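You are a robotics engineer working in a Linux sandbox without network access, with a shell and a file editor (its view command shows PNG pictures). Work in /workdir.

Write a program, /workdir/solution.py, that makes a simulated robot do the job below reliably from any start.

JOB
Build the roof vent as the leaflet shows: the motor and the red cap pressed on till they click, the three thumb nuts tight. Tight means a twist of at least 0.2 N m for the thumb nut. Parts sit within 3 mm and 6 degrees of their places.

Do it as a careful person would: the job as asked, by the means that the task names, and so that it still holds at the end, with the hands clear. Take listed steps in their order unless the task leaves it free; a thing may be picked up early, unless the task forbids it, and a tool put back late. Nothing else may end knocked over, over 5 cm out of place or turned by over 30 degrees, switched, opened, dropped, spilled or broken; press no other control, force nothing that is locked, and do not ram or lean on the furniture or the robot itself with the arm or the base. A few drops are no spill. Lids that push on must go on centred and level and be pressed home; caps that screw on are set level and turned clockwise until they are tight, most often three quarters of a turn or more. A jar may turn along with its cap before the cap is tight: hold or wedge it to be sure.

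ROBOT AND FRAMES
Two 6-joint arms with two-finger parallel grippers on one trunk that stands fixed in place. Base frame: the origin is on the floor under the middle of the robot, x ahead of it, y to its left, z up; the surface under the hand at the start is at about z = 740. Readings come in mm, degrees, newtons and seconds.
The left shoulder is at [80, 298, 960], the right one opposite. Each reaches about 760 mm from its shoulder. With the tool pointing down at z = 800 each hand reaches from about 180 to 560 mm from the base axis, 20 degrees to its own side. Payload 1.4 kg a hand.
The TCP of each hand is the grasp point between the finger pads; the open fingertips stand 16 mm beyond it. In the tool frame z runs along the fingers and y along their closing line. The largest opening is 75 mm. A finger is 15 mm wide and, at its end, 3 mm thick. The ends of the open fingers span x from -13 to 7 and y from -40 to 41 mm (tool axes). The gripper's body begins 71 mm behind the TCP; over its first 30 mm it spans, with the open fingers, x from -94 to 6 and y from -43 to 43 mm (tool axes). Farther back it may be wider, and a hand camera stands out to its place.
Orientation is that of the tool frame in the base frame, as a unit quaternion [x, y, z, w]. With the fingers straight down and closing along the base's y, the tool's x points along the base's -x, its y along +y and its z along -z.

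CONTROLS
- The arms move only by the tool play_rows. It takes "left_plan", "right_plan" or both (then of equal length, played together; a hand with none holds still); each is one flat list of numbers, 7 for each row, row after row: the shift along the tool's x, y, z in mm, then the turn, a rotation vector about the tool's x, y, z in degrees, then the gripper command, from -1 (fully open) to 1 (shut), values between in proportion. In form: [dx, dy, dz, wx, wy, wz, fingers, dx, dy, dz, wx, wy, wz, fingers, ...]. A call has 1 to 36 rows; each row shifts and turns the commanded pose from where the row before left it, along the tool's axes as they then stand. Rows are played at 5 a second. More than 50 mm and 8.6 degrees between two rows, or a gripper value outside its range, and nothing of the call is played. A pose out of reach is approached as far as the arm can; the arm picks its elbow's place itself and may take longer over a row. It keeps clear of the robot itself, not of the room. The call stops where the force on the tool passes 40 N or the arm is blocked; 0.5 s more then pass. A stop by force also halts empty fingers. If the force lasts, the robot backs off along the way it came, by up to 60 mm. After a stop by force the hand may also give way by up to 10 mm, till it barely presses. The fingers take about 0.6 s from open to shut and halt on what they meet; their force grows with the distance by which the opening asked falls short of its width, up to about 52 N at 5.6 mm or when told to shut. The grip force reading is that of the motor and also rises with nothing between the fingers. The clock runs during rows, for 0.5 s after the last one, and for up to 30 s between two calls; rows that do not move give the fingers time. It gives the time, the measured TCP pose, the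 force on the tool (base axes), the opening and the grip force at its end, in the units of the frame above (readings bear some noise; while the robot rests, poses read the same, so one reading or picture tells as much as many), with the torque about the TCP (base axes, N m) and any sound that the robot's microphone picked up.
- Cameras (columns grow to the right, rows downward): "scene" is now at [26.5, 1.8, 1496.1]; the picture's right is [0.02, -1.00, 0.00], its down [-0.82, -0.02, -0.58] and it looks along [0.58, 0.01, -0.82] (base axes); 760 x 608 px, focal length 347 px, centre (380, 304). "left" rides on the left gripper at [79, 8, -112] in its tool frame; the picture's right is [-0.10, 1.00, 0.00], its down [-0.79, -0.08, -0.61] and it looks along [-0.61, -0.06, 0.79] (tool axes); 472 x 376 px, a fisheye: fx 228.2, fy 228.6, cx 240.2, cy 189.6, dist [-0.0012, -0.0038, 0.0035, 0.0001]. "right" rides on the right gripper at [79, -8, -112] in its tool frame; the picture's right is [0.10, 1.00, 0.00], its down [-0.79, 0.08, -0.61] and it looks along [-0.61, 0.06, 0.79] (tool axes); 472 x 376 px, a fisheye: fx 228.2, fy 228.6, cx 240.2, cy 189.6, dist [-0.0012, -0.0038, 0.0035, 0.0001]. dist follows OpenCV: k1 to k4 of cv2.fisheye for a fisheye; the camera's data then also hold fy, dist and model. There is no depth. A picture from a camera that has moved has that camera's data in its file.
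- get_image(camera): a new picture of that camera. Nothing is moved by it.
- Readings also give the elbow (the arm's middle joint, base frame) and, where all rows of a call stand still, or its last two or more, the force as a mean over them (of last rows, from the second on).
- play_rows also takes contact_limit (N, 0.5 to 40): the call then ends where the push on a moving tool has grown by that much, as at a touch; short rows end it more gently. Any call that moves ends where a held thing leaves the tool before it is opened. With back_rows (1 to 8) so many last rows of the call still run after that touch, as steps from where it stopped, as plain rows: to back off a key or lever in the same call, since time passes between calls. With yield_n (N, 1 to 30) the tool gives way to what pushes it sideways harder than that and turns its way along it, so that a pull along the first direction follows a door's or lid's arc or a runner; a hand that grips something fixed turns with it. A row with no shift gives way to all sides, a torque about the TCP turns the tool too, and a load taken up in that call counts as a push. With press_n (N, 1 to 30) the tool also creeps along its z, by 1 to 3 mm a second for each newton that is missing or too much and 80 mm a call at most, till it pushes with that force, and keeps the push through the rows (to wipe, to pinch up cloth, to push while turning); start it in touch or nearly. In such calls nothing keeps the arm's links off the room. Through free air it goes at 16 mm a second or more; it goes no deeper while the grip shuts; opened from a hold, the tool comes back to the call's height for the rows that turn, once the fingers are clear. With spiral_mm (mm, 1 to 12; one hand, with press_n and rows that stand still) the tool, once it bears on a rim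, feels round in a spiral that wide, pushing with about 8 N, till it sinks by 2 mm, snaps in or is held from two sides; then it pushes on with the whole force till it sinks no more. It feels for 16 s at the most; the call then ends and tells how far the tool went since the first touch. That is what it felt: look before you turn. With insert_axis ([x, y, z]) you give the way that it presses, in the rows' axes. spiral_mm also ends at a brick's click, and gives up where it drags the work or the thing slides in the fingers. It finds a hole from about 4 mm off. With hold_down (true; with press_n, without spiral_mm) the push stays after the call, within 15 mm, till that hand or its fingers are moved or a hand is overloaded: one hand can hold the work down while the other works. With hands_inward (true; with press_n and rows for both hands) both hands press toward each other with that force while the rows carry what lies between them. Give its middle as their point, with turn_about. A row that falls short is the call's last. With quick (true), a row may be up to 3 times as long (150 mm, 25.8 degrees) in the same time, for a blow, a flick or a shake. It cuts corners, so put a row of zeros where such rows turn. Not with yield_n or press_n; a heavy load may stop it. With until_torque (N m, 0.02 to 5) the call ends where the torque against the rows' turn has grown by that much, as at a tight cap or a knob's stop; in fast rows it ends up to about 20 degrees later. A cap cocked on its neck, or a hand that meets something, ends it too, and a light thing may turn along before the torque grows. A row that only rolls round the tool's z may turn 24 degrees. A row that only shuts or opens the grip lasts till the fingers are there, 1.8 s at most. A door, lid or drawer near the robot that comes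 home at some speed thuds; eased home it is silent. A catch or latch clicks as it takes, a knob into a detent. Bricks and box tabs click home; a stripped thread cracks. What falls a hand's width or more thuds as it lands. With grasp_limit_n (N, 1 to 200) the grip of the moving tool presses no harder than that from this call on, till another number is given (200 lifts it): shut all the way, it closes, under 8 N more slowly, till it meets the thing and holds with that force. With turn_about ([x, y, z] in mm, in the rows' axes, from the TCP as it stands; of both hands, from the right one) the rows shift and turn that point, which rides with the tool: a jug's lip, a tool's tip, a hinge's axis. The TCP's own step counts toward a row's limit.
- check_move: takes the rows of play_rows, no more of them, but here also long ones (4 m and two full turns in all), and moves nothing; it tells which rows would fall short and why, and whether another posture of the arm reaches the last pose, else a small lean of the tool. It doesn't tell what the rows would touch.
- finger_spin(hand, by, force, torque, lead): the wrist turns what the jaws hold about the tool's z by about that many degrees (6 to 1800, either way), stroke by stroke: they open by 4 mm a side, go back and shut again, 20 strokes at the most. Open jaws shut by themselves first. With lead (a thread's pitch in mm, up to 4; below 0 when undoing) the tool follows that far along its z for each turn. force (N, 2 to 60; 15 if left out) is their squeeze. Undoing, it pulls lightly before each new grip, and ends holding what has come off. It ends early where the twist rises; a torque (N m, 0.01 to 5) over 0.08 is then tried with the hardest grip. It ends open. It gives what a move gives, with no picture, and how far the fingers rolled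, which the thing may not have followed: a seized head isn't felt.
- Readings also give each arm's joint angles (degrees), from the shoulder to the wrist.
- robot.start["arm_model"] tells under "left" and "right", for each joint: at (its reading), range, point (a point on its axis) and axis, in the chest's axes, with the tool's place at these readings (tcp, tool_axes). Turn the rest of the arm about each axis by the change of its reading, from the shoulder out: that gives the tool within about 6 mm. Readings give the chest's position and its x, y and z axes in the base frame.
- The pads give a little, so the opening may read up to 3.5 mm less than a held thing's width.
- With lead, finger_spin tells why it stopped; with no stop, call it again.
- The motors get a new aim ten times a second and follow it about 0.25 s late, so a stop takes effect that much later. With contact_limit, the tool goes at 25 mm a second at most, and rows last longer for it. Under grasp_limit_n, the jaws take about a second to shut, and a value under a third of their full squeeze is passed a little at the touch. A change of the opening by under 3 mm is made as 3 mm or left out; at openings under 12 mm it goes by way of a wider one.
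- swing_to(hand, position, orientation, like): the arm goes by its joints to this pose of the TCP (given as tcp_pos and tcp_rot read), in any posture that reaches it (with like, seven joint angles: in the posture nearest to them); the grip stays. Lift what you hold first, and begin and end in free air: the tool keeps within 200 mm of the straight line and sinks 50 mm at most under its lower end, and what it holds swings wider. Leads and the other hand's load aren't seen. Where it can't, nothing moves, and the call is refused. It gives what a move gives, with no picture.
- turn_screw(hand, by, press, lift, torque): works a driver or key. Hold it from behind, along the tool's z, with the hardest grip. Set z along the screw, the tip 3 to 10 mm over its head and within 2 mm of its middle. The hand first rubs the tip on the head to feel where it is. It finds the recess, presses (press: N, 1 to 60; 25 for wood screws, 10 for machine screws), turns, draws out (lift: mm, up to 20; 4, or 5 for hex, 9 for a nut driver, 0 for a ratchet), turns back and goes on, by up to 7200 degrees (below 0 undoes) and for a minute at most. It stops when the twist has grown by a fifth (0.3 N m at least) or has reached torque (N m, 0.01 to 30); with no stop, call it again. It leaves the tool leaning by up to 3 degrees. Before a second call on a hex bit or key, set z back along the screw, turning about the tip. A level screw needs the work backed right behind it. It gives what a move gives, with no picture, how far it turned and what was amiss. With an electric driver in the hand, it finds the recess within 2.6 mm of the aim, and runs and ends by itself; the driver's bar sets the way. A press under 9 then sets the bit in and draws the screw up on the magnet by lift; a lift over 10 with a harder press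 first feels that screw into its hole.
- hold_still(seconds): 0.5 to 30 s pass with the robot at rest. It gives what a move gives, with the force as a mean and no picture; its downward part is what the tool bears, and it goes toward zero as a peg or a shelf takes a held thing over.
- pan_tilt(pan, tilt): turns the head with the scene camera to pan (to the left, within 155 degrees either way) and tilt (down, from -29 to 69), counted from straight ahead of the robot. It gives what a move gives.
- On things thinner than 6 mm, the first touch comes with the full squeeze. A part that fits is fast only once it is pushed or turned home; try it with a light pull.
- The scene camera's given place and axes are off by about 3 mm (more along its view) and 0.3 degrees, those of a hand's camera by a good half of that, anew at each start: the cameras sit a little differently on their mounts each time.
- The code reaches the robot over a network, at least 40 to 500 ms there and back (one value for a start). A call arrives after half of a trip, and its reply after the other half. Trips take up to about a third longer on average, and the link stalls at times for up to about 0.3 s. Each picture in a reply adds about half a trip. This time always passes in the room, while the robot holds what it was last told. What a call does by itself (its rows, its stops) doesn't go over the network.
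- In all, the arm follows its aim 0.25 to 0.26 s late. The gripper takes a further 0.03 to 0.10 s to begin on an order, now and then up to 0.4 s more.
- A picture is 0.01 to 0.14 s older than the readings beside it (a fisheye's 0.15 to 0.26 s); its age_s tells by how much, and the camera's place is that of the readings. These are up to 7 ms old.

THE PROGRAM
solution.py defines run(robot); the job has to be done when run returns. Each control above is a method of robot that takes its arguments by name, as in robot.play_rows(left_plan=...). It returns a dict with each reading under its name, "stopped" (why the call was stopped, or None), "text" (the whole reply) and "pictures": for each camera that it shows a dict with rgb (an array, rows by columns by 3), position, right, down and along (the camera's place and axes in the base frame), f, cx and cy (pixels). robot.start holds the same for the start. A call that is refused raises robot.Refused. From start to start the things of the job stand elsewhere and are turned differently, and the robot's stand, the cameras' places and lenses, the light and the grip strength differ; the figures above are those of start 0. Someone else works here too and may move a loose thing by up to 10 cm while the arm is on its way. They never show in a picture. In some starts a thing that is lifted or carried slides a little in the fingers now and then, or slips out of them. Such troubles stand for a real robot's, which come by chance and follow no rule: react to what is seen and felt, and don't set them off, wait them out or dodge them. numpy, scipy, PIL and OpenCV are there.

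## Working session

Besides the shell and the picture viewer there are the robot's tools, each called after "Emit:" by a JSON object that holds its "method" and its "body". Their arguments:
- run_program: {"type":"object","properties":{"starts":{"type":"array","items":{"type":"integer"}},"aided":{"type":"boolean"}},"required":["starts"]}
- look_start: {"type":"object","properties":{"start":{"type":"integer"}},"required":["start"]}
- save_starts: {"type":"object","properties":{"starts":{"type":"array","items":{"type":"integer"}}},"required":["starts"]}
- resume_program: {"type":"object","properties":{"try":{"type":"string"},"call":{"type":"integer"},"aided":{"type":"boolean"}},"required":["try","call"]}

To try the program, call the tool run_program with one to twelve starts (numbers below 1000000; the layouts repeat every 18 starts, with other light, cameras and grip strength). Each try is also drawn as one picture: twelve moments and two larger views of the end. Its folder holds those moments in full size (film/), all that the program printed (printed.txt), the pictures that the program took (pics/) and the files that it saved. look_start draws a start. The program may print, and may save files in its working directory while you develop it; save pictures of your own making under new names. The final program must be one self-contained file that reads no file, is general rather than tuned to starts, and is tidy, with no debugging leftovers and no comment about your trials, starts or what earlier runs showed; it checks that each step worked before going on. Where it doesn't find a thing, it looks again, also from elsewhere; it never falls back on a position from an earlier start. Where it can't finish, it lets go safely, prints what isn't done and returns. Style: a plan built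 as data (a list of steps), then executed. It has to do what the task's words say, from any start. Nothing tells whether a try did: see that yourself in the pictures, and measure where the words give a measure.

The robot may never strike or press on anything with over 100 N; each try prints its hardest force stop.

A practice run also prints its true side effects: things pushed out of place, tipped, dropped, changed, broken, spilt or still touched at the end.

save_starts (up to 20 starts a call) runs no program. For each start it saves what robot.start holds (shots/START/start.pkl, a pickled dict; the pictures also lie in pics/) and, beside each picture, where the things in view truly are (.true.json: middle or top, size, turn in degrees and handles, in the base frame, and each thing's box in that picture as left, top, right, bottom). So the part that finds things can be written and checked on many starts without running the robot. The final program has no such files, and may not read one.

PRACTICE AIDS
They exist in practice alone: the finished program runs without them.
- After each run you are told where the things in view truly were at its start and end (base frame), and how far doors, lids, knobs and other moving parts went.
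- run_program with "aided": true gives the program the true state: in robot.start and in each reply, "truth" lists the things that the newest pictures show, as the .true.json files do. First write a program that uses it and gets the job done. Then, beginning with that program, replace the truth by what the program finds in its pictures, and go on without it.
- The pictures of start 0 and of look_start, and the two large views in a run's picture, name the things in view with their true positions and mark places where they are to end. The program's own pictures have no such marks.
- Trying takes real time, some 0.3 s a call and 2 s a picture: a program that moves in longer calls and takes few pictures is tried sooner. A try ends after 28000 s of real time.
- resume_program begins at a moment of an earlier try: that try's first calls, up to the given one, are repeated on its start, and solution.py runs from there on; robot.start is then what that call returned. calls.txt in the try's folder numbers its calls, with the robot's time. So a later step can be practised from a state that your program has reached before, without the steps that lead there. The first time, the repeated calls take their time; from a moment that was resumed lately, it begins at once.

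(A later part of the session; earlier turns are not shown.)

```bash
cd /workdir && ls src dev && wc -l src/*.py && grep -n "def \|^class " src/*.py | head -200
```

```text
dev:
all.py
am.py
ba.py
ba2.py
base0.py
bias.py
cam.py
cl.py
col.pkl
col.py
cr.py
draw.py
drop.py
drop2.py
drop3.py
drop4.py
dry.py
dry2.py
e1.py
e2.py
e3.py
e4.py
e5.py
e6.py
e7.py
eq.py
ev1.py
ev2.py
ev3.py
far.py
fit0.py
fr.py
fr2.py
fr3.py
fr4.py
fr5.py
full.py
gl.py
hm.py
hm2.py
hook.py
in1.py
in2.py
in3.py
jq.py
kin.py
kin0.py
lay.py
lg.sh
lib.py
mk.sh
mv.py
nu.py
nut2.py
probe.py
probe2.py
probe3.py
reach.py
rf.py
scr.py
scr2.py
scr3.py
seat.py
sh.py
shapes0.py
si.py
si2.py
si3.py
si4.py
si5.py
sl.py
src025
src028
src031
src033
src035
src036
src036b
src039
steps.py
sub.py
sum.sh
t1.py
t10.py
t12.py
t13.py
t14.py
t15.py
t2.py
t3.py
t4.py
t5.py
t6.py
t7.py
t8.py
t9.py
tq.py
util.py
x1.py
x10.py
x2.py
x3.py
x4.py
x5.py
x6.py
x7.py
x8.py
x9.py
xa.py
xb.py
ya.py
yb.py
yc.py
yd.py
ye.py
za.py
zb.py
zc.py
zd.py

src:
a_math.py
b_shape.py
c_parts.py
d_vision.py
e_arm.py
f_bench.py
g_skills.py
h_plan.py
  151 src/a_math.py
  178 src/b_shape.py
  133 src/c_parts.py
  218 src/d_vision.py
  274 src/e_arm.py
  394 src/f_bench.py
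  520 src/g_skills.py
   35 src/h_plan.py
 1903 total
src/a_math.py:23:class Trouble(Exception):
src/a_math.py:27:class Lost(Trouble):
src/a_math.py:33:def rot(w):
src/a_math.py:38:def rotvec(R):
src/a_math.py:42:def rot_z(a):
src/a_math.py:46:def unit(v):
src/a_math.py:50:def heading(v):
src/a_math.py:54:def flat(a):
src/a_math.py:59:def wrap(a, period=360):
src/a_math.py:63:def onto(a, b=UP):
src/a_math.py:68:def leaning(az, lean):
src/a_math.py:73:def facing(R):
src/a_math.py:78:def tip_toward(v, az):
src/a_math.py:83:def tipped(az, tilt):
src/a_math.py:88:def tilt_of(R):
src/a_math.py:92:class Chain:
src/a_math.py:99:    def __init__(self, side):
src/a_math.py:106:    def links(self, q):
src/a_math.py:116:    def fk(self, q):
src/a_math.py:119:    def jacobian(self, q, at=None):
src/a_math.py:124:    def ik(self, p, R):
src/a_math.py:145:    def spare(q):
src/a_math.py:149:    def room(self, q):
src/b_shape.py:13:def ring(r, z, at=(0, 0)):
src/b_shape.py:18:def box(xs, ys, zs):
src/b_shape.py:22:class Shape:
src/b_shape.py:25:    def __init__(self, gloss=np.inf):
src/b_shape.py:30:    def _store(self, points):
src/b_shape.py:34:    def solid(self, points, tint=None):
src/b_shape.py:41:    def lathe(self, profile, tint=None, at=(0, 0)):
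src/b_shape.py:44:    def tube(self, r, low, high):
src/b_shape.py:48:    def flanks(self, r, low, high, tint):
src/b_shape.py:53:    def loop(self, points, tint, cosines=(-1, 1), on=-1):
src/b_shape.py:58:    def brow(self, r, z, tint):
src/b_shape.py:63:    def edges(self, eye, step):
src/b_shape.py:100:    def points(self, samples):
src/b_shape.py:105:    def hides(self, X, eye, own, grow):
src/b_shape.py:125:    def cloud(self, spacing):
src/b_shape.py:135:    def distance(self, X):
src/b_shape.py:147:class Node:
src/b_shape.py:150:    def __init__(self, shape=None, p=(0, 0, 0), R=EYE3, parent=None, kind=None):
src/b_shape.py:153:    def pose(self):
src/b_shape.py:159:    def world(self, X):
src/b_shape.py:163:    def local(self, X):
src/b_shape.py:167:    def put(self, p, R, parent=None):
src/b_shape.py:172:    def attach(self, parent):
src/b_shape.py:175:    def rides_on(self, other):
src/c_parts.py:9:def vent_shape():
src/c_parts.py:22:def board_shape():
src/c_parts.py:29:def motor_shape():
src/c_parts.py:35:def wheel_shape():
src/c_parts.py:43:def cap_shape():
src/c_parts.py:47:def screen_shape():
src/c_parts.py:53:def sleeve_shape():
src/c_parts.py:57:def dome_shape():
src/c_parts.py:62:def nut_shape():
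src/c_parts.py:68:class Kind:
src/c_parts.py:84:    def middle(self):
src/c_parts.py:89:    def tumbles(self):
src/c_parts.py:93:    def pinched(self, gap):
src/c_parts.py:115:def finger_shape(side):
src/c_parts.py:129:def hand_points(gap):
src/d_vision.py:3:class Camera(Node):
src/d_vision.py:8:class View:
src/d_vision.py:11:    def __init__(self, data, node):
src/d_vision.py:18:    def balance(self, X):
src/d_vision.py:23:    def pixels(self, X):
src/d_vision.py:31:    def shows(self, uv):
src/d_vision.py:35:    def normals(self, X, tangents):
src/d_vision.py:40:    def samples(self, body, scene, spacing=3.0):
src/d_vision.py:54:    def paint(self, tint, blur):
src/d_vision.py:63:    def slopes(self, blur):
src/d_vision.py:70:    def edge_offsets(self, uv, normals, tints, reach):
src/d_vision.py:88:    def edge_scores(self, X, tangents, tints, blur):
src/d_vision.py:103:def contrast(slope, tint):
src/d_vision.py:107:def sample(image, uv, how=cv2.INTER_LINEAR):
src/d_vision.py:112:def gather(view, bodies, scene, spacing):
src/d_vision.py:122:def sweep(view, bodies, scene, pivot, guesses, blur, spacing=6.0):
src/d_vision.py:134:def grid(*ranges):
src/d_vision.py:140:def axes_of(picture):
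src/d_vision.py:146:class Fit:
src/d_vision.py:155:    def __init__(self, views, bodies, scene, free, reaches=(4, 2.5, 1.5, 1.5), origins=None):
src/d_vision.py:167:    def match(view, body, scene, reach):
src/d_vision.py:176:    def place(self, x):
src/d_vision.py:181:    def misses(self, x=None):
src/d_vision.py:186:    def solve(self, x, scale):
src/d_vision.py:204:    def tally(self, bodies):
src/e_arm.py:7:class Arm:
src/e_arm.py:22:    def __init__(self, robot, name, pair):
src/e_arm.py:39:    def forget(self):
src/e_arm.py:45:    def read(self, reply):
src/e_arm.py:62:    def joint_errors(self, q):
src/e_arm.py:68:    def pose(self, q):
src/e_arm.py:72:    def solve(self, p, R):
src/e_arm.py:79:    def room(self, p, R):
src/e_arm.py:82:    def spare(self, p, R):
src/e_arm.py:86:    def sensitivity(self, q):
src/e_arm.py:91:    def doubt(self):
src/e_arm.py:96:    def learn(self, spread):
src/e_arm.py:106:    def picture(self):
src/e_arm.py:117:    def strain(self, q, force):
src/e_arm.py:121:    def lead(self, q, way):
src/e_arm.py:128:    def play(self, commands, openings=None, touch=False, **options):
src/e_arm.py:158:    def settle(self):
src/e_arm.py:168:    def course(self, waypoints, step):
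src/e_arm.py:179:    def chase(self, qs, press=0):
src/e_arm.py:187:    def move(self, waypoints, step=40, opening=None, touch=False):
src/e_arm.py:199:    def path(self, poses):
src/e_arm.py:205:    def line(self, p, R, start=None):
src/e_arm.py:212:    def go(self, p, R, step=15, **options):
src/e_arm.py:215:    def lift(self, height, back=0, touch=False):
src/e_arm.py:218:    def pulse(self, change):
src/e_arm.py:227:    def trim(self, p, R, at=None, tolerance=1.0, weights=(1, 1, .6, .6, .6, .3), tries=8):
src/e_arm.py:247:    def dip(self, depth):
src/e_arm.py:253:    def drift(self):
src/e_arm.py:258:    def push(self, force):
src/e_arm.py:265:    def wiggle(self, force=3):
src/e_arm.py:271:    def jaws(self, opening, squeeze=200, rows=3):
src/f_bench.py:18:class Bench:
src/f_bench.py:21:    def __init__(self, robot):
src/f_bench.py:32:    def things(self):
src/f_bench.py:35:    def loose(self):
src/f_bench.py:39:    def scene(self):
src/f_bench.py:42:    def riders(self, thing):
src/f_bench.py:45:    def other(self, arm):
src/f_bench.py:48:    def hidden(self, part, eye):
src/f_bench.py:56:    def distance(self, X, ignore):
src/f_bench.py:60:    def clearance(self, p, R, gap, ignore=()):
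src/f_bench.py:66:    def aloft(self, arm, p, R):
src/f_bench.py:78:    def route(self, arm, p, R):
src/f_bench.py:86:    def first_in_reach(self, arm, options):
src/f_bench.py:94:    def crowded(self, arm, route):
src/f_bench.py:99:    def travel(self, arm, p, R, opening=None):
src/f_bench.py:107:    def apart(one, other):
src/f_bench.py:113:    def berth(arm):
src/f_bench.py:116:    def park(self, arm):
src/f_bench.py:122:    def lookouts(self):
src/f_bench.py:136:    def rank(self, view, thing, starts, reach, step, blur):
src/f_bench.py:147:    def locate(self, view, thing, centres):
src/f_bench.py:169:    def ground(self, X):
src/f_bench.py:173:    def glimpse(self, view, part, centres):
src/f_bench.py:196:    def find(self, things, *areas):
src/f_bench.py:206:    def nearest(self, p):
src/f_bench.py:209:    def snapshot(self, arm):
src/f_bench.py:217:    def survey(self):
src/f_bench.py:227:    def look_round(self, part):
src/f_bench.py:241:    def try_postures(part, views, middle, shifts, blur):
src/f_bench.py:250:    def examine(self, part, views):
src/f_bench.py:269:    def search(self, part):
src/f_bench.py:287:    def comb(self, part, views):
src/f_bench.py:302:    def measure(self, views, free, guesses=({},), touching=None, reaches=(6, 4, 2.5, 1.5, 1.5)):
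src/f_bench.py:315:        def attempt(guess, reaches):
src/f_bench.py:331:    def overlook(self, arm, az, lean, distance, height):
src/f_bench.py:335:    def calibrate(self, arm, viewpoints):
src/f_bench.py:355:    def prepare(self):
src/f_bench.py:362:    def find_holes(self, views, dome):
src/f_bench.py:378:    def spot(self, arm, part, reach, least):
src/g_skills.py:8:class Grip:
src/g_skills.py:14:    def pose(self, kind, foot):
src/g_skills.py:19:class Fitter(Bench):
src/g_skills.py:22:    def __init__(self, robot):
src/g_skills.py:30:    def place(self, step, height):
src/g_skills.py:33:    def offset(self, step):
src/g_skills.py:38:    def height(self, step):
src/g_skills.py:41:    def entered(self, step):
src/g_skills.py:45:    def is_set(self, step):
src/g_skills.py:54:    def astray(self, step):
src/g_skills.py:59:    def holder(self):
src/g_skills.py:64:    def merit(self, arm, part, p, R, rise, gap):
src/g_skills.py:73:    def rate_pick(self, arm, part, grip):
src/g_skills.py:81:    def choose_stroke(self, arm, step):
src/g_skills.py:86:        def ease(grip, spare):
src/g_skills.py:102:    def choose_grips(self, arm, step):
src/g_skills.py:127:    def best(self, choose, step, arms):
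src/g_skills.py:139:    def misturn(self, dome):
src/g_skills.py:145:    def fetch(self, step):
src/g_skills.py:168:    def seize(self, arm, part, p, R):
src/g_skills.py:183:    def release(self, arm, parent):
src/g_skills.py:190:    def set_down(self, arm, p, R, parent):
src/g_skills.py:197:    def put_back(self, arm):
src/g_skills.py:205:    def pinch(self, part, R):
src/g_skills.py:214:    def choose_turnover(self, arm, part):
src/g_skills.py:229:    def choose_landing(self, arm, lean):
src/g_skills.py:245:    def stand_up(self, part):
src/g_skills.py:263:    def watch(self, arm, step):
src/g_skills.py:286:    def bringing(self, arm, foot, spin=0):
src/g_skills.py:292:    def sight(self, arm, touching=False):
src/g_skills.py:321:    def present(self, arm, step):
src/g_skills.py:330:    def align(self, arm, foot, tolerance=1.2):
src/g_skills.py:344:    def enter(self, arm, step):
src/g_skills.py:356:    def lower(self, arm, step):
src/g_skills.py:363:    def slide(self, arm, step):
src/g_skills.py:367:    def rest(self, arm, step):
src/g_skills.py:371:    def snap(self, arm, step):
src/g_skills.py:381:    def thread(self, arm, step):
src/g_skills.py:392:    def inspect(self, step, views):
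src/g_skills.py:404:    def install(self, step):
src/g_skills.py:418:    def round_nut(self, arm, nut, start, end, lean):
src/g_skills.py:424:    def swing_round(self, arm, nut, grip):
src/g_skills.py:430:    def stroke(self, arm, nut, first, last, hard, torque):
```

```bash
cd /workdir && cat src/f_bench.py
```

```text
# ---------------------------------------------------------------- what is known of the bench

LOOSE = (4, 4, 0, 0, 0, 3)
STANDING = (.7, .7, .3, .5, .5, 0)
GIVE = (1, 1, 2.5, .5, .5, .5)
WHOLE_TABLE = grid((160, 160), (480, 160), 0) + [590, 0, TABLE]
LYING = [tipped(az, 90) for az in range(0, 180, 15)]
POSTURES = [tipped(az, tilt) for tilt in range(0, 181, 18)
            for az in np.linspace(0, 360, 1 + int(19 * np.sin(np.radians(tilt))), endpoint=False)]
UPRIGHT = 7     # degrees
VIEWPOINTS = (-30, 35, 70, 190), (-60, 50, 110, 165), (-5, 45, 60, 165)    # of the vent: heading, lean, distance, height
TABLE_EDGE = 230
ELBOW_ROOM = 75
STAND = 165, 900    # the robot's stand ends at this x and this height
OPEN_HAND = cKDTree(hand_points(75))


class Bench:
    """The things on the table and the two arms: finds, measures and gets about."""

    def __init__(self, robot):
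        self.robot = robot
        self.arms = []
        self.arms += [Arm(robot, name, self.arms) for name in ('left', 'right')]
        self.left, self.right = self.arms
        self.vent, self.board = Node(VENT.shape, kind=VENT), Node(BOARD.shape, kind=BOARD)
        self.parts = {name: Node(kind.shape, at, parent=self.board, kind=kind) for name, (kind, at) in ON_BOARD.items()}
        self.parts |= {name: Node(kind.shape, kind=kind) for name, kind in ON_TABLE.items()}
        self.head = Camera()
        self.decoys = []        # places where something else was taken for a lost part

    def things(self):
        return [self.vent, self.board, *self.parts.values()]

    def loose(self):
        """The things that stand on the table by themselves."""
        return [thing for thing in self.things()[1:] if thing.parent is None]

    def scene(self):
        return self.things() + [node for arm in self.arms for node in (arm.hand, *arm.fingers)]

    def riders(self, thing):
        return [other for other in self.things() if other.rides_on(thing)]

    def other(self, arm):
        return self.right if arm is self.left else self.left

    def hidden(self, part, eye):
        """What share of a standing part's top the other parts hide from this place."""
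        X = part.world(ring(part.kind.radius, part.kind.height))
        return np.any([other.shape.hides(other.local(X), other.local(eye), -1, 2) for other in self.parts.values()
                       if other is not part], 0).mean()

    # ---- getting about

    def distance(self, X, ignore):
        """How far these points keep from the things, up to 99 mm."""
        return min(thing.shape.distance(thing.local(X)) for thing in self.things() if thing not in ignore)

    def clearance(self, p, R, gap, ignore=()):
        """How far a hand at this pose keeps from the table, the robot's stand and the things."""
        X = hand_points(gap) @ R.T + p
        far = [thing for thing in self.things()[1:] if norm((thing.pose()[0] - p)[:2]) > thing.kind.radius + 220]
        return min(X[:, 2].min() - TABLE, (X[:, ::2] - STAND).max(1).min(), self.distance(X, [*ignore, *far]))

    def aloft(self, arm, p, R):
        """Joint angles for a pose raised till the hand and its load pass over everything; it leans more if it must."""
        load = [] if arm.held is None else [arm.held.shape.vertices @ arm.held.R.T + arm.held.p]
        X = np.vstack([hand_points(75), *load])
        cruise = max(thing.world(thing.shape.vertices)[:, 2].max() for thing in self.riders(self.vent)) + 28
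        for spare, extra in itertools.product((SPARE, -99), range(0, 40, 3)):
            turned = R @ rot([0, -extra - max(tip_toward(-R[:, 2], facing(R)), 0), 0])
            pose = np.r_[p[:2], max(p[2], cruise - (X @ turned[2]).min())], turned
            if arm.room(*pose) > 3 and arm.spare(*pose) > spare:
                return arm.solve(*pose)
        raise Trouble(f'the {arm.name} arm cannot reach there')

    def route(self, arm, p, R):
        """Joint waypoints up, across and down to a pose; the arm swings where it is least stretched."""
        if norm((p - arm.hand.p)[:2]) < 25 and norm(rotvec(R @ arm.hand.R.T)) < 12:
            return arm.line(p, R)
        up, over = self.aloft(arm, *arm.hand.pose()), self.aloft(arm, p, R)
        shares = [.2, *[.7] * 5] if over[2] > up[2] else [.8, *[.3] * 5]
        return arm.line(*arm.pose(up)) + [up + shares * (over - up), over] + arm.line(p, R, arm.pose(over))

    def first_in_reach(self, arm, options):
        """The best of the options (merit, place, tool axes, ...) that the hand can come down to."""
        for option in sorted(options, key=lambda option: -option[0]):
            with contextlib.suppress(Trouble):
                arm.line(*option[1:3], arm.pose(self.aloft(arm, *option[1:3])))
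                return option
        return (-99,)

    def crowded(self, arm, route):
        """Whether this route takes the hand too near the other one."""
        gaps = [self.apart(arm.pose(q), self.other(arm).hand.pose()) for q in arm.course(route, 30)]
        return min(gaps) < min(gaps[0] - 5, ELBOW_ROOM - 10)

    def travel(self, arm, p, R, opening=None):
        """Takes a hand to a pose; the other hand, if idle and in the way, is parked first."""
        route, other = self.route(arm, p, R), self.other(arm)
        if other.held is None and norm(p - self.berth(arm)) > 1 and self.crowded(arm, route):
            self.park(other)
        arm.move(route, opening=opening)

    @staticmethod
    def apart(one, other):
        """How far apart two hands at these poses are, up to 100 mm."""
        X = (hand_points(75) @ one[1].T + one[0] - other[0]) @ other[1]
        return min(OPEN_HAND.query(X, distance_upper_bound=100)[0].min(), 100)

    @staticmethod
    def berth(arm):
        return np.array([240, 450 * arm.side, 1000])

    def park(self, arm):
        if norm(self.berth(arm) - arm.hand.p) > 30:
            self.travel(arm, self.berth(arm), leaning(20 * arm.side, 12))

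    # ---- finding things

    def lookouts(self):
        """Views of the whole table: from the head, with the arms out of the way, and then from each hand."""
        for arm in self.arms:
            self.park(arm)
        for pan, tilt in ((5, 52), (20, 44)):
            self.robot.pan_tilt(pan=pan, tilt=tilt)
            picture = self.robot.get_image(camera='scene')['pictures']['scene']
            self.head.put(picture['position'], axes_of(picture))
            yield View(picture, self.head)
        for arm in self.arms:
            self.travel(arm, np.array([520, 240 * arm.side, 1000]), leaning(0, 20), 75)
            yield arm.picture()
            self.park(arm)

    def rank(self, view, thing, starts, reach, step, blur):
        """Tries the thing round each start (place, yaw); gives the best (score, place, yaw) of each, best first."""
        bodies, shifts, hits = self.riders(thing) or [thing], grid((reach, step), (reach, step), 0, 0, 0, 0), []
        scene = bodies + [finger for arm in self.arms if view.node is arm.camera for finger in arm.fingers]
        for p, yaw in starts:
            thing.p, thing.R = p, rot_z(yaw)
            free = abs(self.vent.local(p + shifts[:, :3])[:, :2]).max(1) > (0 if thing is self.vent else 110)
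            scores = np.where(free, sweep(view, bodies, scene, p, shifts, blur, 2 * blur), -1)
            hits.append((scores.max(), p + shifts[scores.argmax(), :3], yaw))
        return sorted(hits, key=lambda hit: -hit[0])

    def locate(self, view, thing, centres):
        """Sets the thing to its likeliest place within 80 mm of the centres, and tells how well that is borne out.

        The board looks much like the table, so it is found by way of a nut that stands on it.
        """
        period = thing.kind.period or 1
        if thing is self.board:
            spots = [nut.p for nut in self.riders(thing) if nut.kind is NUT]
            seeds = self.rank(view, Node(NUT.shape), [(centre + BOARD.height * UP, 0) for centre in centres], 80, 5, 1.5)[:2]
            starts = [(p - rot_z(yaw) @ spot, yaw) for _, p, _ in seeds for spot in spots for yaw in range(0, 360, 8)]
            starts.append((np.r_[thing.p[:2], TABLE], heading(thing.R[:, 0])))
        else:
            seeds = self.rank(view, thing, itertools.product(centres, (-16, 0, 16) if period > 1 else (0,)), 80, 8, 2.5)[:3]
            starts = [(p, yaw) for _, p, _ in seeds for yaw in np.arange(-(period // 2), period / 2, 4)]
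        starts = [(p, yaw + turn) for _, p, yaw in self.rank(view, thing, starts, 8, 2.5, 1.5)[:3] for turn in range(-4, 5, 2)]
        score, thing.p, yaw = self.rank(view, thing, starts, 6, 1.5, 1)[0]
        thing.R = rot_z(yaw)
        Fit([view], self.riders(thing), self.riders(thing), {thing: LOOSE}, (2, 1.5))
        if thing is self.vent:
            view.balance(thing.world(ring(88, FLANGE)))
        return score

    def ground(self, X):
        """The height of the table, or of the board, under these points."""
        return TABLE + BOARD.height * (abs(self.board.local(X)[..., :2]) < [103, 52]).all(-1)

    def glimpse(self, view, part, centres):
        """Like locate, but by its main body alone, for a part that may have fallen over. The leaflet is no place for it."""
        kind, eye, hits = part.kind, view.node.pose()[0], [(-1, part.world(part.kind.middle))]
        index, tint, *_ = kind.shape.solids[0]
        body = Shape().solid(kind.shape.vertices[index] - kind.middle, tint)
        for centre in centres:
            X = centre + grid((80, 3), (80, 3), 0)
            X[:, 2] = self.ground(X)
            ahead, aside = abs(self.vent.local(X)[:, :2]).T
            free = (np.maximum(ahead, aside) > 120) & (X[:, 0] > TABLE_EDGE) & ((X[:, 0] < self.vent.p[0] + 140) | (aside > 270))
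            for other in self.things():
                if other is not part:
                    free &= ~other.shape.hides(other.local(X + 8 * UP), other.local(eye), -1, 5 * other.kind.tumbles)
            for decoy in self.decoys:
                free &= norm((X - decoy)[:, :2], axis=1) > 20
            for R in (EYE3, *LYING) if free.any() else ():
                Y = X[free] + (kind.middle[2] if R is EYE3 else kind.radius) * UP
                scores = sweep(view, [Node(body, Y.mean(0), R)], [], Y.mean(0), np.c_[Y - Y.mean(0), 0 * Y], 1, 2)
                hits.append((scores.max(), Y[scores.argmax()]))
        score, middle = max(hits, key=lambda hit: hit[0])
        part.put(middle - kind.middle, EYE3)
        return score

    def find(self, things, *areas):
        """Finds these things in these areas or anywhere on the table, from one lookout after another."""
        for view in self.lookouts():
            for centres in (*areas, WHOLE_TABLE):
                things = [thing for thing in things
                          if (self.glimpse if thing.kind.tumbles else self.locate)(view, thing, centres) < .5 * thing.kind.clarity]
                if not things:
                    return
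        raise Lost(f'the {things[0].kind.name} is nowhere to be seen')

    def nearest(self, p):
        return min(self.arms, key=lambda arm: norm(arm.chain.points[0] - p))

    def snapshot(self, arm):
        """A view from the hand, measured against the vent, that stays good when the hand moves on."""
        view = arm.picture()
        self.measure([view], {})
        view.node = Camera(None, *arm.camera.pose())
        view.node.white = arm.camera.white
        return view

    def survey(self):
        """Views of the vent from four sides."""
        views = []
        for arm in sorted(self.arms, key=lambda arm: norm(arm.hand.p - self.vent.p)):
            for viewpoint in VIEWPOINTS[:2]:
                self.overlook(arm, *viewpoint)
                arm.jaws(75)
                views.append(self.snapshot(arm))
        return views

    def look_round(self, part):
        """Close views of a part from three sides."""
        middle, views = part.world(part.kind.middle), []
        arm = self.nearest(middle)
        for turn, lean in ((-40, 40), (40, 40), (0, 5)):
            for share, height in itertools.product((1, .5), range(50, 130, 15)):
                p, R = middle + height * UP, leaning(heading(middle - arm.chain.points[0]) + share * turn, lean + 30 * (1 - share))
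                if arm.room(p, R) > 3 and self.clearance(p, R, 75, [part]) > 15:
                    self.travel(arm, p, R, 75)
                    views.append(self.snapshot(arm))
                    break
        return views

    @staticmethod
    def try_postures(part, views, middle, shifts, blur):
        """The part's best (score, place, axes) in each posture, with its middle shifted about."""
        hits = []
        for R in POSTURES:
            part.put(middle - R @ part.kind.middle, R)
            scores = sum((sweep(view, [part], [part], middle, shifts, blur, 3 * blur) for view in views), np.zeros(len(shifts)))
            hits.append((scores.max(), part.p + shifts[scores.argmax(), :3], R))
        return hits

    def examine(self, part, views):
        """Works out from these views how a part lies; tells what share of its edges bears that out."""
        kind, eyes, fits = part.kind, {view.node: view.node.pose() for view in views}, []
        hits = self.try_postures(part, views, part.world(kind.middle), grid((15, 3), (15, 3), (12, 3), 0, 0, 0), 2)
        starts = [(hit, 1) for hit in (hits[0], hits[-1])] + [(hit, 10) for hit in sorted(hits, key=lambda hit: -hit[0])[:8]]
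        for (_, part.p, part.R), turn in starts:
            free = {part: (3, 3, 3, turn, turn, turn)} | dict.fromkeys(eyes, (.7, .7, .7, 0, 0, 0))
            fit = Fit(views, [part], self.things(), free, (6, 4, 2.5, 1.5, 1.5), eyes)
            X = part.world(kind.shape.vertices)
            sunk = min(X[:, 2].min() - TABLE, self.board.shape.distance(self.board.local(X))) < -3
            fits.append((fit.merit + 4 * (turn == 1) - 12 * sunk, fit.share[part], part.p, part.R))
        _, share, part.p, part.R = max(fits, key=lambda fit: fit[0])
        if kind is SLEEVE and tilt_of(part.R) > 90:     # its ends are alike
            part.put(part.world(kind.height * UP), part.R @ rot([180, 0, 0]))
        if kind.tumbles and tilt_of(part.R) < UPRIGHT:
            part.R = EYE3
        mistaken = kind.tumbles and self.distance(part.world([kind.middle]), [part, self.board]) < 4
        return 0 if mistaken else share

    def search(self, part):
        """Finds a lost part again: on the board, which may have been moved, or by itself."""
        around = lambda thing: box((-70, 70), (-70, 70), (TABLE,)) + thing.pose()[0] * [1, 1, 0]
        place = part.p if part.parent is self.board else None
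        if place is not None:
            self.find([self.board], around(self.board))
        part.attach(None)
        area, self.decoys = around(part), []
        for _ in range(6):
            self.find([part], area, WHOLE_TABLE - [120, 0, 0])
            self.decoys.append(part.p)
            if not part.kind.tumbles or self.examine(part, self.look_round(part)) > .5 * part.kind.clarity:
                break
        else:
            raise Lost(f'the {part.kind.name} is nowhere to be seen')
        if place is not None and norm((self.board.local(part.p) - place)[:2]) < 10 and tilt_of(part.R) < UPRIGHT:
            part.attach(self.board)

    def comb(self, part, views):
        """Looks in these views for a part that has fallen on the vent; tells whether it is there."""
        kind, centre, shifts = part.kind, self.vent.p + 90 * UP, grid((112, 8), (112, 8), (48, 8), 0, 0, 0)
        if kind is MOTOR:       # bare steel does not stand out against the duct
            return False
        for twin in self.riders(self.vent):
            if twin.kind is kind and twin is not part:
                shifts = shifts[norm(centre + shifts[:, :3] - twin.world(kind.middle), axis=1) > 15]
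        _, part.p, part.R = max(self.try_postures(part, views, centre, shifts, 4), key=lambda hit: hit[0])
        if self.examine(part, views) > .6 * kind.clarity:
            part.attach(self.vent)
        return part.parent is self.vent

    # ---- measuring with the hand cameras

    def measure(self, views, free, guesses=({},), touching=None, reaches=(6, 4, 2.5, 1.5, 1.5)):
        """Fits the hands that took these views, and the free things, to them and to the vent.

        A guess gives nodes the poses to start from; a later guess counts only if it fits clearly
        better than the first. What a touching hand shows is not learnt: the arm gives under load.
        """
        arms = [arm for arm in self.arms if any(view.node is arm.camera for view in views)]
        bodies = [thing for thing in self.things() if any(thing.rides_on(node) for node in (self.vent, *free))]
        bodies += [finger for arm in arms if arm.held is not None for finger in arm.fingers]
        origins = {arm.hand: arm.pose(arm.q) for arm in arms if arm is not touching}
        free = free | {arm.hand: np.hstack([arm.doubt(), np.diag(GIVE)]) if arm is touching else arm.doubt() for arm in arms}
        first = {node: (node.p, node.R) for node in free}

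        def attempt(guess, reaches):
            for node, pose in (first | guess).items():
                node.p, node.R = pose
            return Fit(views, bodies, self.scene(), free, reaches, origins)

        fits = [attempt(guess, reaches) for guess in guesses]
        if fits[0].count[self.vent] > 60 and max(fit.share[self.vent] for fit in fits) < .75:
            fits.append(attempt({}, (14, 10, 8, *reaches)))
        fit = max(fits, key=lambda fit: fit.merit + 4 * (fit is fits[0]))
        for node, pose in fit.poses.items():
            node.p, node.R = pose
        for arm in arms:
            if arm is not touching:
                arm.learn(fit.spread[arm.hand])
        return fit

    def overlook(self, arm, az, lean, distance, height):
        """Takes a hand to a viewpoint of the vent; the right hand's is the mirror image of the left one's."""
        self.travel(arm, self.vent.p - distance * flat(az * arm.side) + height * UP, leaning(az * arm.side, lean))

    def calibrate(self, arm, viewpoints):
        """Learns where the camera sits on the hand, and where the hand truly is; tells whether the vent showed each time."""
        arm.forget()
        for k, viewpoint in enumerate(viewpoints):
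            self.overlook(arm, *viewpoint)
            view = arm.picture()
            if k == 0:
                Fit([view], arm.fingers, [arm.hand, *arm.fingers], {arm.camera: (2, 2, 2, .15, .15, .15)}, (8, 6, 4, 3, 2, 1.5))
                for blur, reach, step in ((3.5, 8, 1), (2, 1.5, .5)):
                    eye, axes = arm.camera.pose()
                    guesses = grid(0, 0, 0, (reach, step), (reach, step), (min(reach, 6), 2 * step))
                    guesses[:, 3:] = guesses[:, 3:] @ axes.T
                    turn = rot(-guesses[sweep(view, self.things(), self.scene(), eye, guesses, blur, 9).argmax(), 3:])
                    arm.hand.put(eye + turn @ (arm.hand.p - eye), turn @ arm.hand.R)
            if self.measure([view], {}, reaches=(8, 6, 4, 3, 2, 1.5, 1.5)).share[self.vent] < .5:
                return False
            if k == 0:
                view.balance(self.vent.world(ring(88, FLANGE)))
        return True

    def prepare(self):
        self.find([self.vent, *self.loose()])
        for arm in (self.right, self.left):
            self.park(self.other(arm))
            if not any(self.calibrate(arm, np.roll(VIEWPOINTS, k, 0)) for k in range(len(VIEWPOINTS))):
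                raise Trouble(f'the {arm.name} camera does not find the vent')

    def find_holes(self, views, dome):
        """Sets the dome's turn by its holes, which are dark spots on a circle; tells whether they showed."""
        turns, darkness = np.arange(0, 360, .25), 0
        X = dome.world([[STUD_CIRCLE * flat(turn + beside) + DOME_BRIM * UP for turn in turns] for beside in (0, -4.5, 4.5)])
        for view in views:
            uv, eye = view.pixels(X), view.node.pose()[0]
            seen = view.shows(uv).ravel()
            for other in self.scene():
                seen &= ~other.shape.hides(other.local(X.reshape(-1, 3) + 3 * UP), other.local(eye), -1, 2 * (other is not dome))
            spot, *sides = np.log(sample(cv2.GaussianBlur(view.image, (0, 0), .7).sum(2) + 10, uv))
            darkness += (seen.reshape(3, -1).all(0) * (np.min(sides, 0) - spot)).clip(0, .5).reshape(3, -1).sum(0)
        darkness = gaussian_filter1d(darkness, 4, mode='wrap')
        if darkness.max() > .55:
            dome.R = dome.R @ rot_z(wrap(turns[darkness.argmax()], STUD_SPACING))
        return darkness.max() > .55

    def spot(self, arm, part, reach, least):
        """Measures a part that stands under the hand, within reach of its place; it is lost if too little of it shows."""
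        view, thing = arm.picture(), self.board if part.parent is self.board else part
        free, guesses = {part: STANDING}, [{}]
        if thing.parent is None:
            pose, yaw = thing.pose(), heading(thing.R[:, 0])
            _, p, _ = self.rank(view, thing, [(thing.p, yaw)], reach, 2.5, 2)[0]
            turns = range(-6, 7, 2) if thing is self.board else grid((thing.kind.period / 2, 2))[:, 0]
            _, p, yaw = self.rank(view, thing, [(p, yaw + turn) for turn in turns], 3, 1.5, 1.2)[0]
            thing.p, thing.R = pose
            free[thing], guesses = LOOSE, [{}, {thing: (p, rot_z(yaw))}]
        fit = self.measure([view], free, guesses)
        witness = part if fit.count[part] >= 8 else thing
        if fit.share[witness] < least * witness.kind.clarity:
            raise Lost(f'the {part.kind.name} is not where it was')
        if part.kind is DOME:
            self.find_holes([view], part)
```

```bash
cd /workdir && sed -n 1,275p src/g_skills.py
```

```text
# ---------------------------------------------------------------- handling the parts

PITCH = 1.0
TIGHT, FIRM = .22, .4   # N m


@dataclass
class Grip:
    """How a hand stands to an upright part: its heading and lean, and to which side the part's axis lies."""
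    az: float
    lean: float
    side: int = 1

    def pose(self, kind, foot):
        offset = kind.grip * UP - kind.ahead * flat(self.az) - self.side * kind.aside * flat(self.az + 90)
        return foot + offset, leaning(self.az, self.lean)


class Fitter(Bench):
    """Picks parts up, brings them to their seats and makes them fast."""

    def __init__(self, robot):
        super().__init__(robot)
        self.source = None      # the pose and the parent that the held part had
        self.goal = None        # the grip with which it goes to its seat
        self.gripped = None     # its foot and its axis as they were last seen well, in the tool's axes
        self.brought = False    # whether the present step's part has been at the vent
        self.tried = []         # the headings from which it has been reached for

    def place(self, step, height):
        return self.vent.world([*step.axis[:2], height])

    def offset(self, step):
        """How far the step's part is beside its axis, and the height of its foot."""
        foot = self.vent.local(self.parts[step.part].pose()[0])
        return norm(foot[:2] - step.axis[:2]), foot[2]

    def height(self, step):
        return self.offset(step)[1]

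    def entered(self, step):
        aside, height = self.offset(step)
        return aside < 6 and height < step.mouth - step.entry

    def is_set(self, step):
        """Whether the part was let go at the vent and last seen home; for a nut, on its stud."""
        aside, height = self.offset(step)
        if self.parts[step.part].parent is not self.vent or aside > 4:
            return False
        if step.fastening == 'snap' and not any(arm.clicked for arm in self.arms):
            return False
        return height < (step.mouth + 1 if step.fastening == 'thread' else step.seat + 3.5)

    def astray(self, step):
        """Whether the part has fallen over, or lies on the vent beside its place."""
        part = self.parts[step.part]
        return tilt_of(part.pose()[1]) > UPRIGHT or (part.parent is self.vent and self.offset(step)[0] > 4)

    def holder(self):
        return next((arm for arm in self.arms if arm.held is not None), None)

    # ---- choosing grips

    def merit(self, arm, part, p, R, rise, gap):
        """How well a pose suits a hand that holds this part, and the poses up to rise above it."""
        qs = [arm.solve(p + height * UP, R) for height in (0, rise)]
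        room = min(map(arm.chain.room, qs))
        if room < 3:
            return -99
        clear, stretched = self.clearance(p, R, gap, [part]), max(65 - min(q[2] for q in qs), 0)
        return min(room, 12) + 3 * min(clear, 4) + .5 * min(clear, 14) - .3 * stretched - .06 * abs(qs[0][4] - 90)

    def rate_pick(self, arm, part, grip):
        """The merit of a grip on a standing part; a clear view counts, and so does a heading that has not failed yet."""
        p, R = grip.pose(part.kind, part.pose()[0])
        merit = self.merit(arm, part, p, R, 40, part.kind.width + 22)
        if merit > -20:
            merit -= 6 * self.hidden(part, p + R @ arm.camera.p) + 3 * sum(abs(wrap(grip.az - az)) < 15 for az in self.tried)
        return merit

    def choose_stroke(self, arm, step):
        """The best stroke for turning a nut: its merit, and the grips at which it begins and ends."""
        nut, foot, strokes = self.parts[step.part], self.place(step, step.seat), [(-99, None, None)]
        natural = heading(foot - arm.chain.points[0])

        def ease(grip, spare):
            p, R = grip.pose(NUT, foot)
            room = min(arm.room(p, R), arm.room(p + 6 * UP, R), 12)
            return room / 6 if room > 3 and arm.spare(p + 6 * UP, R) > spare and self.clearance(p, R, 40, [nut]) > 1.5 else 0

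        for spare, penalty in ((SPARE, 0), (-99, 10)):
            for lean in (36, 40, 44, 48, 50, 52, 53, 54, 56, 58):
                grips = [Grip(natural + turn, lean) for turn in range(48, -49, -3)]
                for fits, run in itertools.groupby([(ease(grip, spare), grip) for grip in grips], lambda rated: rated[0] > 0):
                    eases, run = zip(*run)
                    if fits and len(run) > 6:
                        strokes.append((sum(eases) - .2 * abs(lean - 45) - penalty, run[0], run[-1]))
            if len(strokes) > 1:
                break
        return max(strokes, key=lambda stroke: stroke[0])

    def choose_grips(self, arm, step):
        """The best pair of grips with one lean: its merit, the grip at the part's place and that at its seat."""
        part, seat, options = self.parts[step.part], self.place(step, step.seat), [(-99, None, None)]
        kind, natural, leans = part.kind, heading(seat - arm.chain.points[0]), range(22, 65, 3)
        rate = lambda grip: (self.merit(arm, part, *grip.pose(kind, seat), step.mouth - step.seat + 15, kind.width + 12), grip)
        if kind is NUT:
            stroke, first, last = self.choose_stroke(arm, step)
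            if first is None:
                return options[0]
            past_knob = lambda az: min(abs(wrap(az - heading(seat - self.vent.p))), 20)
            leans, middle = [first.lean], (first.az + last.az) / 2
            start = max(np.arange(last.az + 12, first.az - 5, 2), key=lambda az: past_knob(az) - .2 * abs(az - middle - 12))
        for lean, side in itertools.product(leans, (1, -1) if kind.aside else (1,)):
            grips = [Grip(heading(part.pose()[0] - arm.chain.points[0]) + turn, lean, side) for turn in range(-48, 49, 12)]
            picks = [(self.rate_pick(arm, part, grip), grip) for grip in grips]
            if kind is DOME:
                turn = self.misturn(part)
                pairs = [(pick, rate(Grip(natural + wrap(pick[1].az + turn - natural, STUD_SPACING), lean))) for pick in picks]
            elif kind is NUT:
                pairs = itertools.product(picks, [(min(stroke, 30), Grip(start, lean))])
            else:
                pairs = itertools.product(picks, [rate(Grip(natural + turn, lean, side)) for turn in range(-48, 49, 12)])
            options += [(min(a[0], b[0]) + .3 * max(a[0], b[0]) - .12 * abs(lean - 35), a[1], b[1]) for a, b in pairs]
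        return max(options, key=lambda option: option[0])

    def best(self, choose, step, arms):
        """The arm with the best choice, and that choice; the first of the arms is taken unless it is clearly worse."""
        merit, *choice = choose(arms[0], step)
        arm = arms[0]
        if merit < 25 and len(arms) > 1:
            rival, *its_choice = choose(arms[1], step)
            if rival > merit + 8:
                arm, merit, choice = arms[1], rival, its_choice
        if merit < -20:
            raise Trouble(f'no hand reaches both the {self.parts[step.part].kind.name} and its seat')
        return arm, *choice

    def misturn(self, dome):
        """How far the dome has to turn for its holes to meet the studs."""
        return wrap(heading(self.vent.R[:, 0]) - heading(dome.pose()[1][:, 0]), STUD_SPACING)

    # ---- picking up and letting go

    def fetch(self, step):
        part = self.parts[step.part]
        for _ in range(3):
            if self.astray(step):
                self.stand_up(part)
        if self.astray(step):
            raise Trouble(f'the {part.kind.name} does not stand up')
        kind, on_left = part.kind, self.vent.local(part.pose()[0])[1] > -100
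        arm, grip, self.goal = self.best(self.choose_grips, step, self.arms if on_left else self.arms[::-1])
        p = grip.pose(kind, part.pose()[0])[0] - 25 * flat(grip.az)
        self.travel(arm, *arm.pose(self.aloft(arm, p, leaning(grip.az, min(grip.lean, 35)))), 75)
        self.spot(arm, part, 40, .55)
        arm, grip, self.goal = self.best(self.choose_grips, step, [arm])
        self.tried.append(grip.az)
        for height, pace, opening in ((30, 25, 75), (3, 15, kind.width + 26)):
            p, R = grip.pose(kind, part.pose()[0])
            if arm.spare(p, R) < SPARE and len(self.tried) == 1:
                raise Trouble(f'the {kind.name} is hard to reach from this side')
            arm.go(p + height * UP, R, pace, opening=opening)
            self.spot(arm, part, 12, .3)
        self.seize(arm, part, *grip.pose(kind, part.pose()[0]))
        return arm

    def seize(self, arm, part, p, R):
        """Shuts the jaws on a part at this pose of the hand, and lifts it."""
        kind, opening = part.kind, arm.opening
        arm.trim(p, R, tolerance=1.5)
        arm.jaws(0, kind.squeeze, 7)
        if not kind.pinched(arm.gap):
            arm.jaws(opening)
            raise Lost(f'the jaws missed the {kind.name}')
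        self.source = *part.pose(), part.parent
        part.attach(arm.hand)
        if not kind.aside:
            part.p[1] = 0       # the jaws centre it
        arm.held, self.gripped, self.brought = part, (part.p, part.R[:, 2]), False
        arm.lift(25)

    def release(self, arm, parent):
        part, arm.held = arm.held, None
        part.attach(parent)
        arm.jaws(part.kind.width + 12)
        if part.kind is not NUT or parent is not self.vent:
            arm.lift(35, back=8)

    def set_down(self, arm, p, R, parent):
        """Lets the held part go where it touches down with the hand at this pose."""
        self.travel(arm, p + 12 * UP, R)
        arm.trim(p + 10 * UP, R, arm.held.pose()[0])
        arm.lift(-12.5, touch=True)
        self.release(arm, parent)

    def put_back(self, arm):
        """Sets the held part down as it was found."""
        foot, axes, parent = self.source
        R = axes @ arm.held.R.T
        self.set_down(arm, foot - R @ arm.held.p, R, parent)

    # ---- standing a fallen part up

    def pinch(self, part, R):
        """The hand's pose for a fallen part: at a wide one's hub, rim or knob, else round its middle and clear of the ground."""
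        kind, middle = part.kind, part.world(part.kind.middle)
        if not kind.tumbles:
            return part.world((kind.grip - 9) * UP) - R @ [0, kind.aside, 11], R
        p = middle - (16 - .55 * min(kind.radius, kind.middle[2])) * R[:, 2]
        tips = box((-5.5, 6), (-kind.width / 2, kind.width / 2), (16,)) @ R.T + p
        return p + max((self.ground(tips) - tips[:, 2]).max(), 0) * UP, R

    def choose_turnover(self, arm, part):
        """How best to turn a fallen part toward upright by a change of lean: merit, first pose, last lean.

        Where there is no room for that, a slender part is only laid elsewhere.
        """
        axis, options = part.pose()[1][:, 2], []
        for az, lean in itertools.product(heading(axis) + np.arange(0, 360, 20), range(-40, 51, 10)):
            (p, R), tilt = self.pinch(part, leaning(az, lean)), tip_toward(axis, az)
            for turn in (np.clip(tilt, -90, 90), wrap(tilt, 90)) if part.kind.tumbles else (tilt,):
                if abs(R[:, 1] @ axis) < .1 and -46 < lean + turn < 56:
                    merit = self.merit(arm, part, p + 4 * UP, R, 30, part.kind.width + 14)
                    merit -= .12 * abs(tilt - turn) + .04 * abs(lean + turn / 2 - 15)
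                    options += [(merit, p, R, np.clip(lean + turn, -42, 52))] * int(merit > -25)
        return self.first_in_reach(arm, options)

    def choose_landing(self, arm, lean):
        """The pose, at this lean, that sets the held part on a free spot of the table, with room to turn it further."""
        part, options = arm.held, []
        X, ends = part.shape.vertices @ part.R.T + part.p, (-40, 50) if part.kind.tumbles else (lean,)
        for spot in grid((40, 40), (250, 50), 0) + [390, 200 * arm.side, TABLE]:
            free = self.distance(ring(max(part.kind.radius, 30), TABLE + 10, spot[:2]), [part])
            for az in range(-180, 180, 20) if free > 15 else ():
                R = leaning(az, lean)
                p = spot + part.kind.aside * flat(az - 90) - (X @ R[2]).min() * UP
                merits = [self.merit(arm, part, np.r_[p[:2], TABLE + 20], leaning(az, end), 40, part.kind.width + 14) for end in ends]
                options.append((min(merits) + .1 * min(free, 50) - .02 * abs(spot[1] - self.vent.p[1] - 150), p, R))
        merit, *pose = self.first_in_reach(arm, options)
        if merit < 0:
            raise Trouble(f'there is no room to set the {part.kind.name} down')
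        return pose

    def stand_up(self, part):
        """Sets a fallen part on the table, turning it upright by a quarter turn at the most."""
        arm, (merit, *choice) = max(((arm, self.choose_turnover(arm, part)) for arm in self.arms), key=lambda option: option[1][0])
        if not choice:
            raise Trouble(f'no hand gets at the fallen {part.kind.name}')
        p, R, lean = choice
        self.travel(arm, p + 30 * UP, R, 75)
        self.measure([arm.picture()], {part: (1.5, 1.5, .7, 1, 1, 2)})
        arm.go(*self.pinch(part, R), opening=part.kind.width + 14, touch=True)
        self.seize(arm, part, *self.pinch(part, R))
        self.set_down(arm, *self.choose_landing(arm, lean), None)
        if not part.kind.tumbles:
            part.put([*part.p[:2], TABLE], EYE3)
        elif self.examine(part, self.look_round(part)) < .5 * part.kind.clarity:
            raise Lost(f'the {part.kind.name} has rolled away')

    # ---- bringing a part to its seat

    def watch(self, arm, step):
        """Brings the other hand's camera to look from the side at the spot where a hand will set its part."""
        watcher, az, target, options = self.other(arm), facing(arm.hand.R), self.place(step, step.mouth + 10), []
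        poses = [self.bringing(arm, self.place(step, height)) for height in (step.seat, step.mouth, step.mouth + 25)]
        offsets = [(stud - target) * [1, 1, 0] for stud in self.vent.world(STUDS)]
        best_turn = 60 if arm.held.kind is NUT else 90
        for turn, lean, distance in itertools.product(range(48, 137, 8), (35, 45), range(130, 260, 15)):
            way = flat(az + turn * arm.side)
            p, R = target - distance * way + 75 * UP, leaning(az + turn * arm.side, lean)
            room = watcher.room(p, R)
            if room > 3:
                open_view = min([28] + [abs(np.cross(way, d)[2]) for d in offsets if d @ way < -20])
                options.append((min(room, 10) - .12 * abs(turn - best_turn) + .3 * open_view - .1 * distance + .1 * lean, p, R))
```

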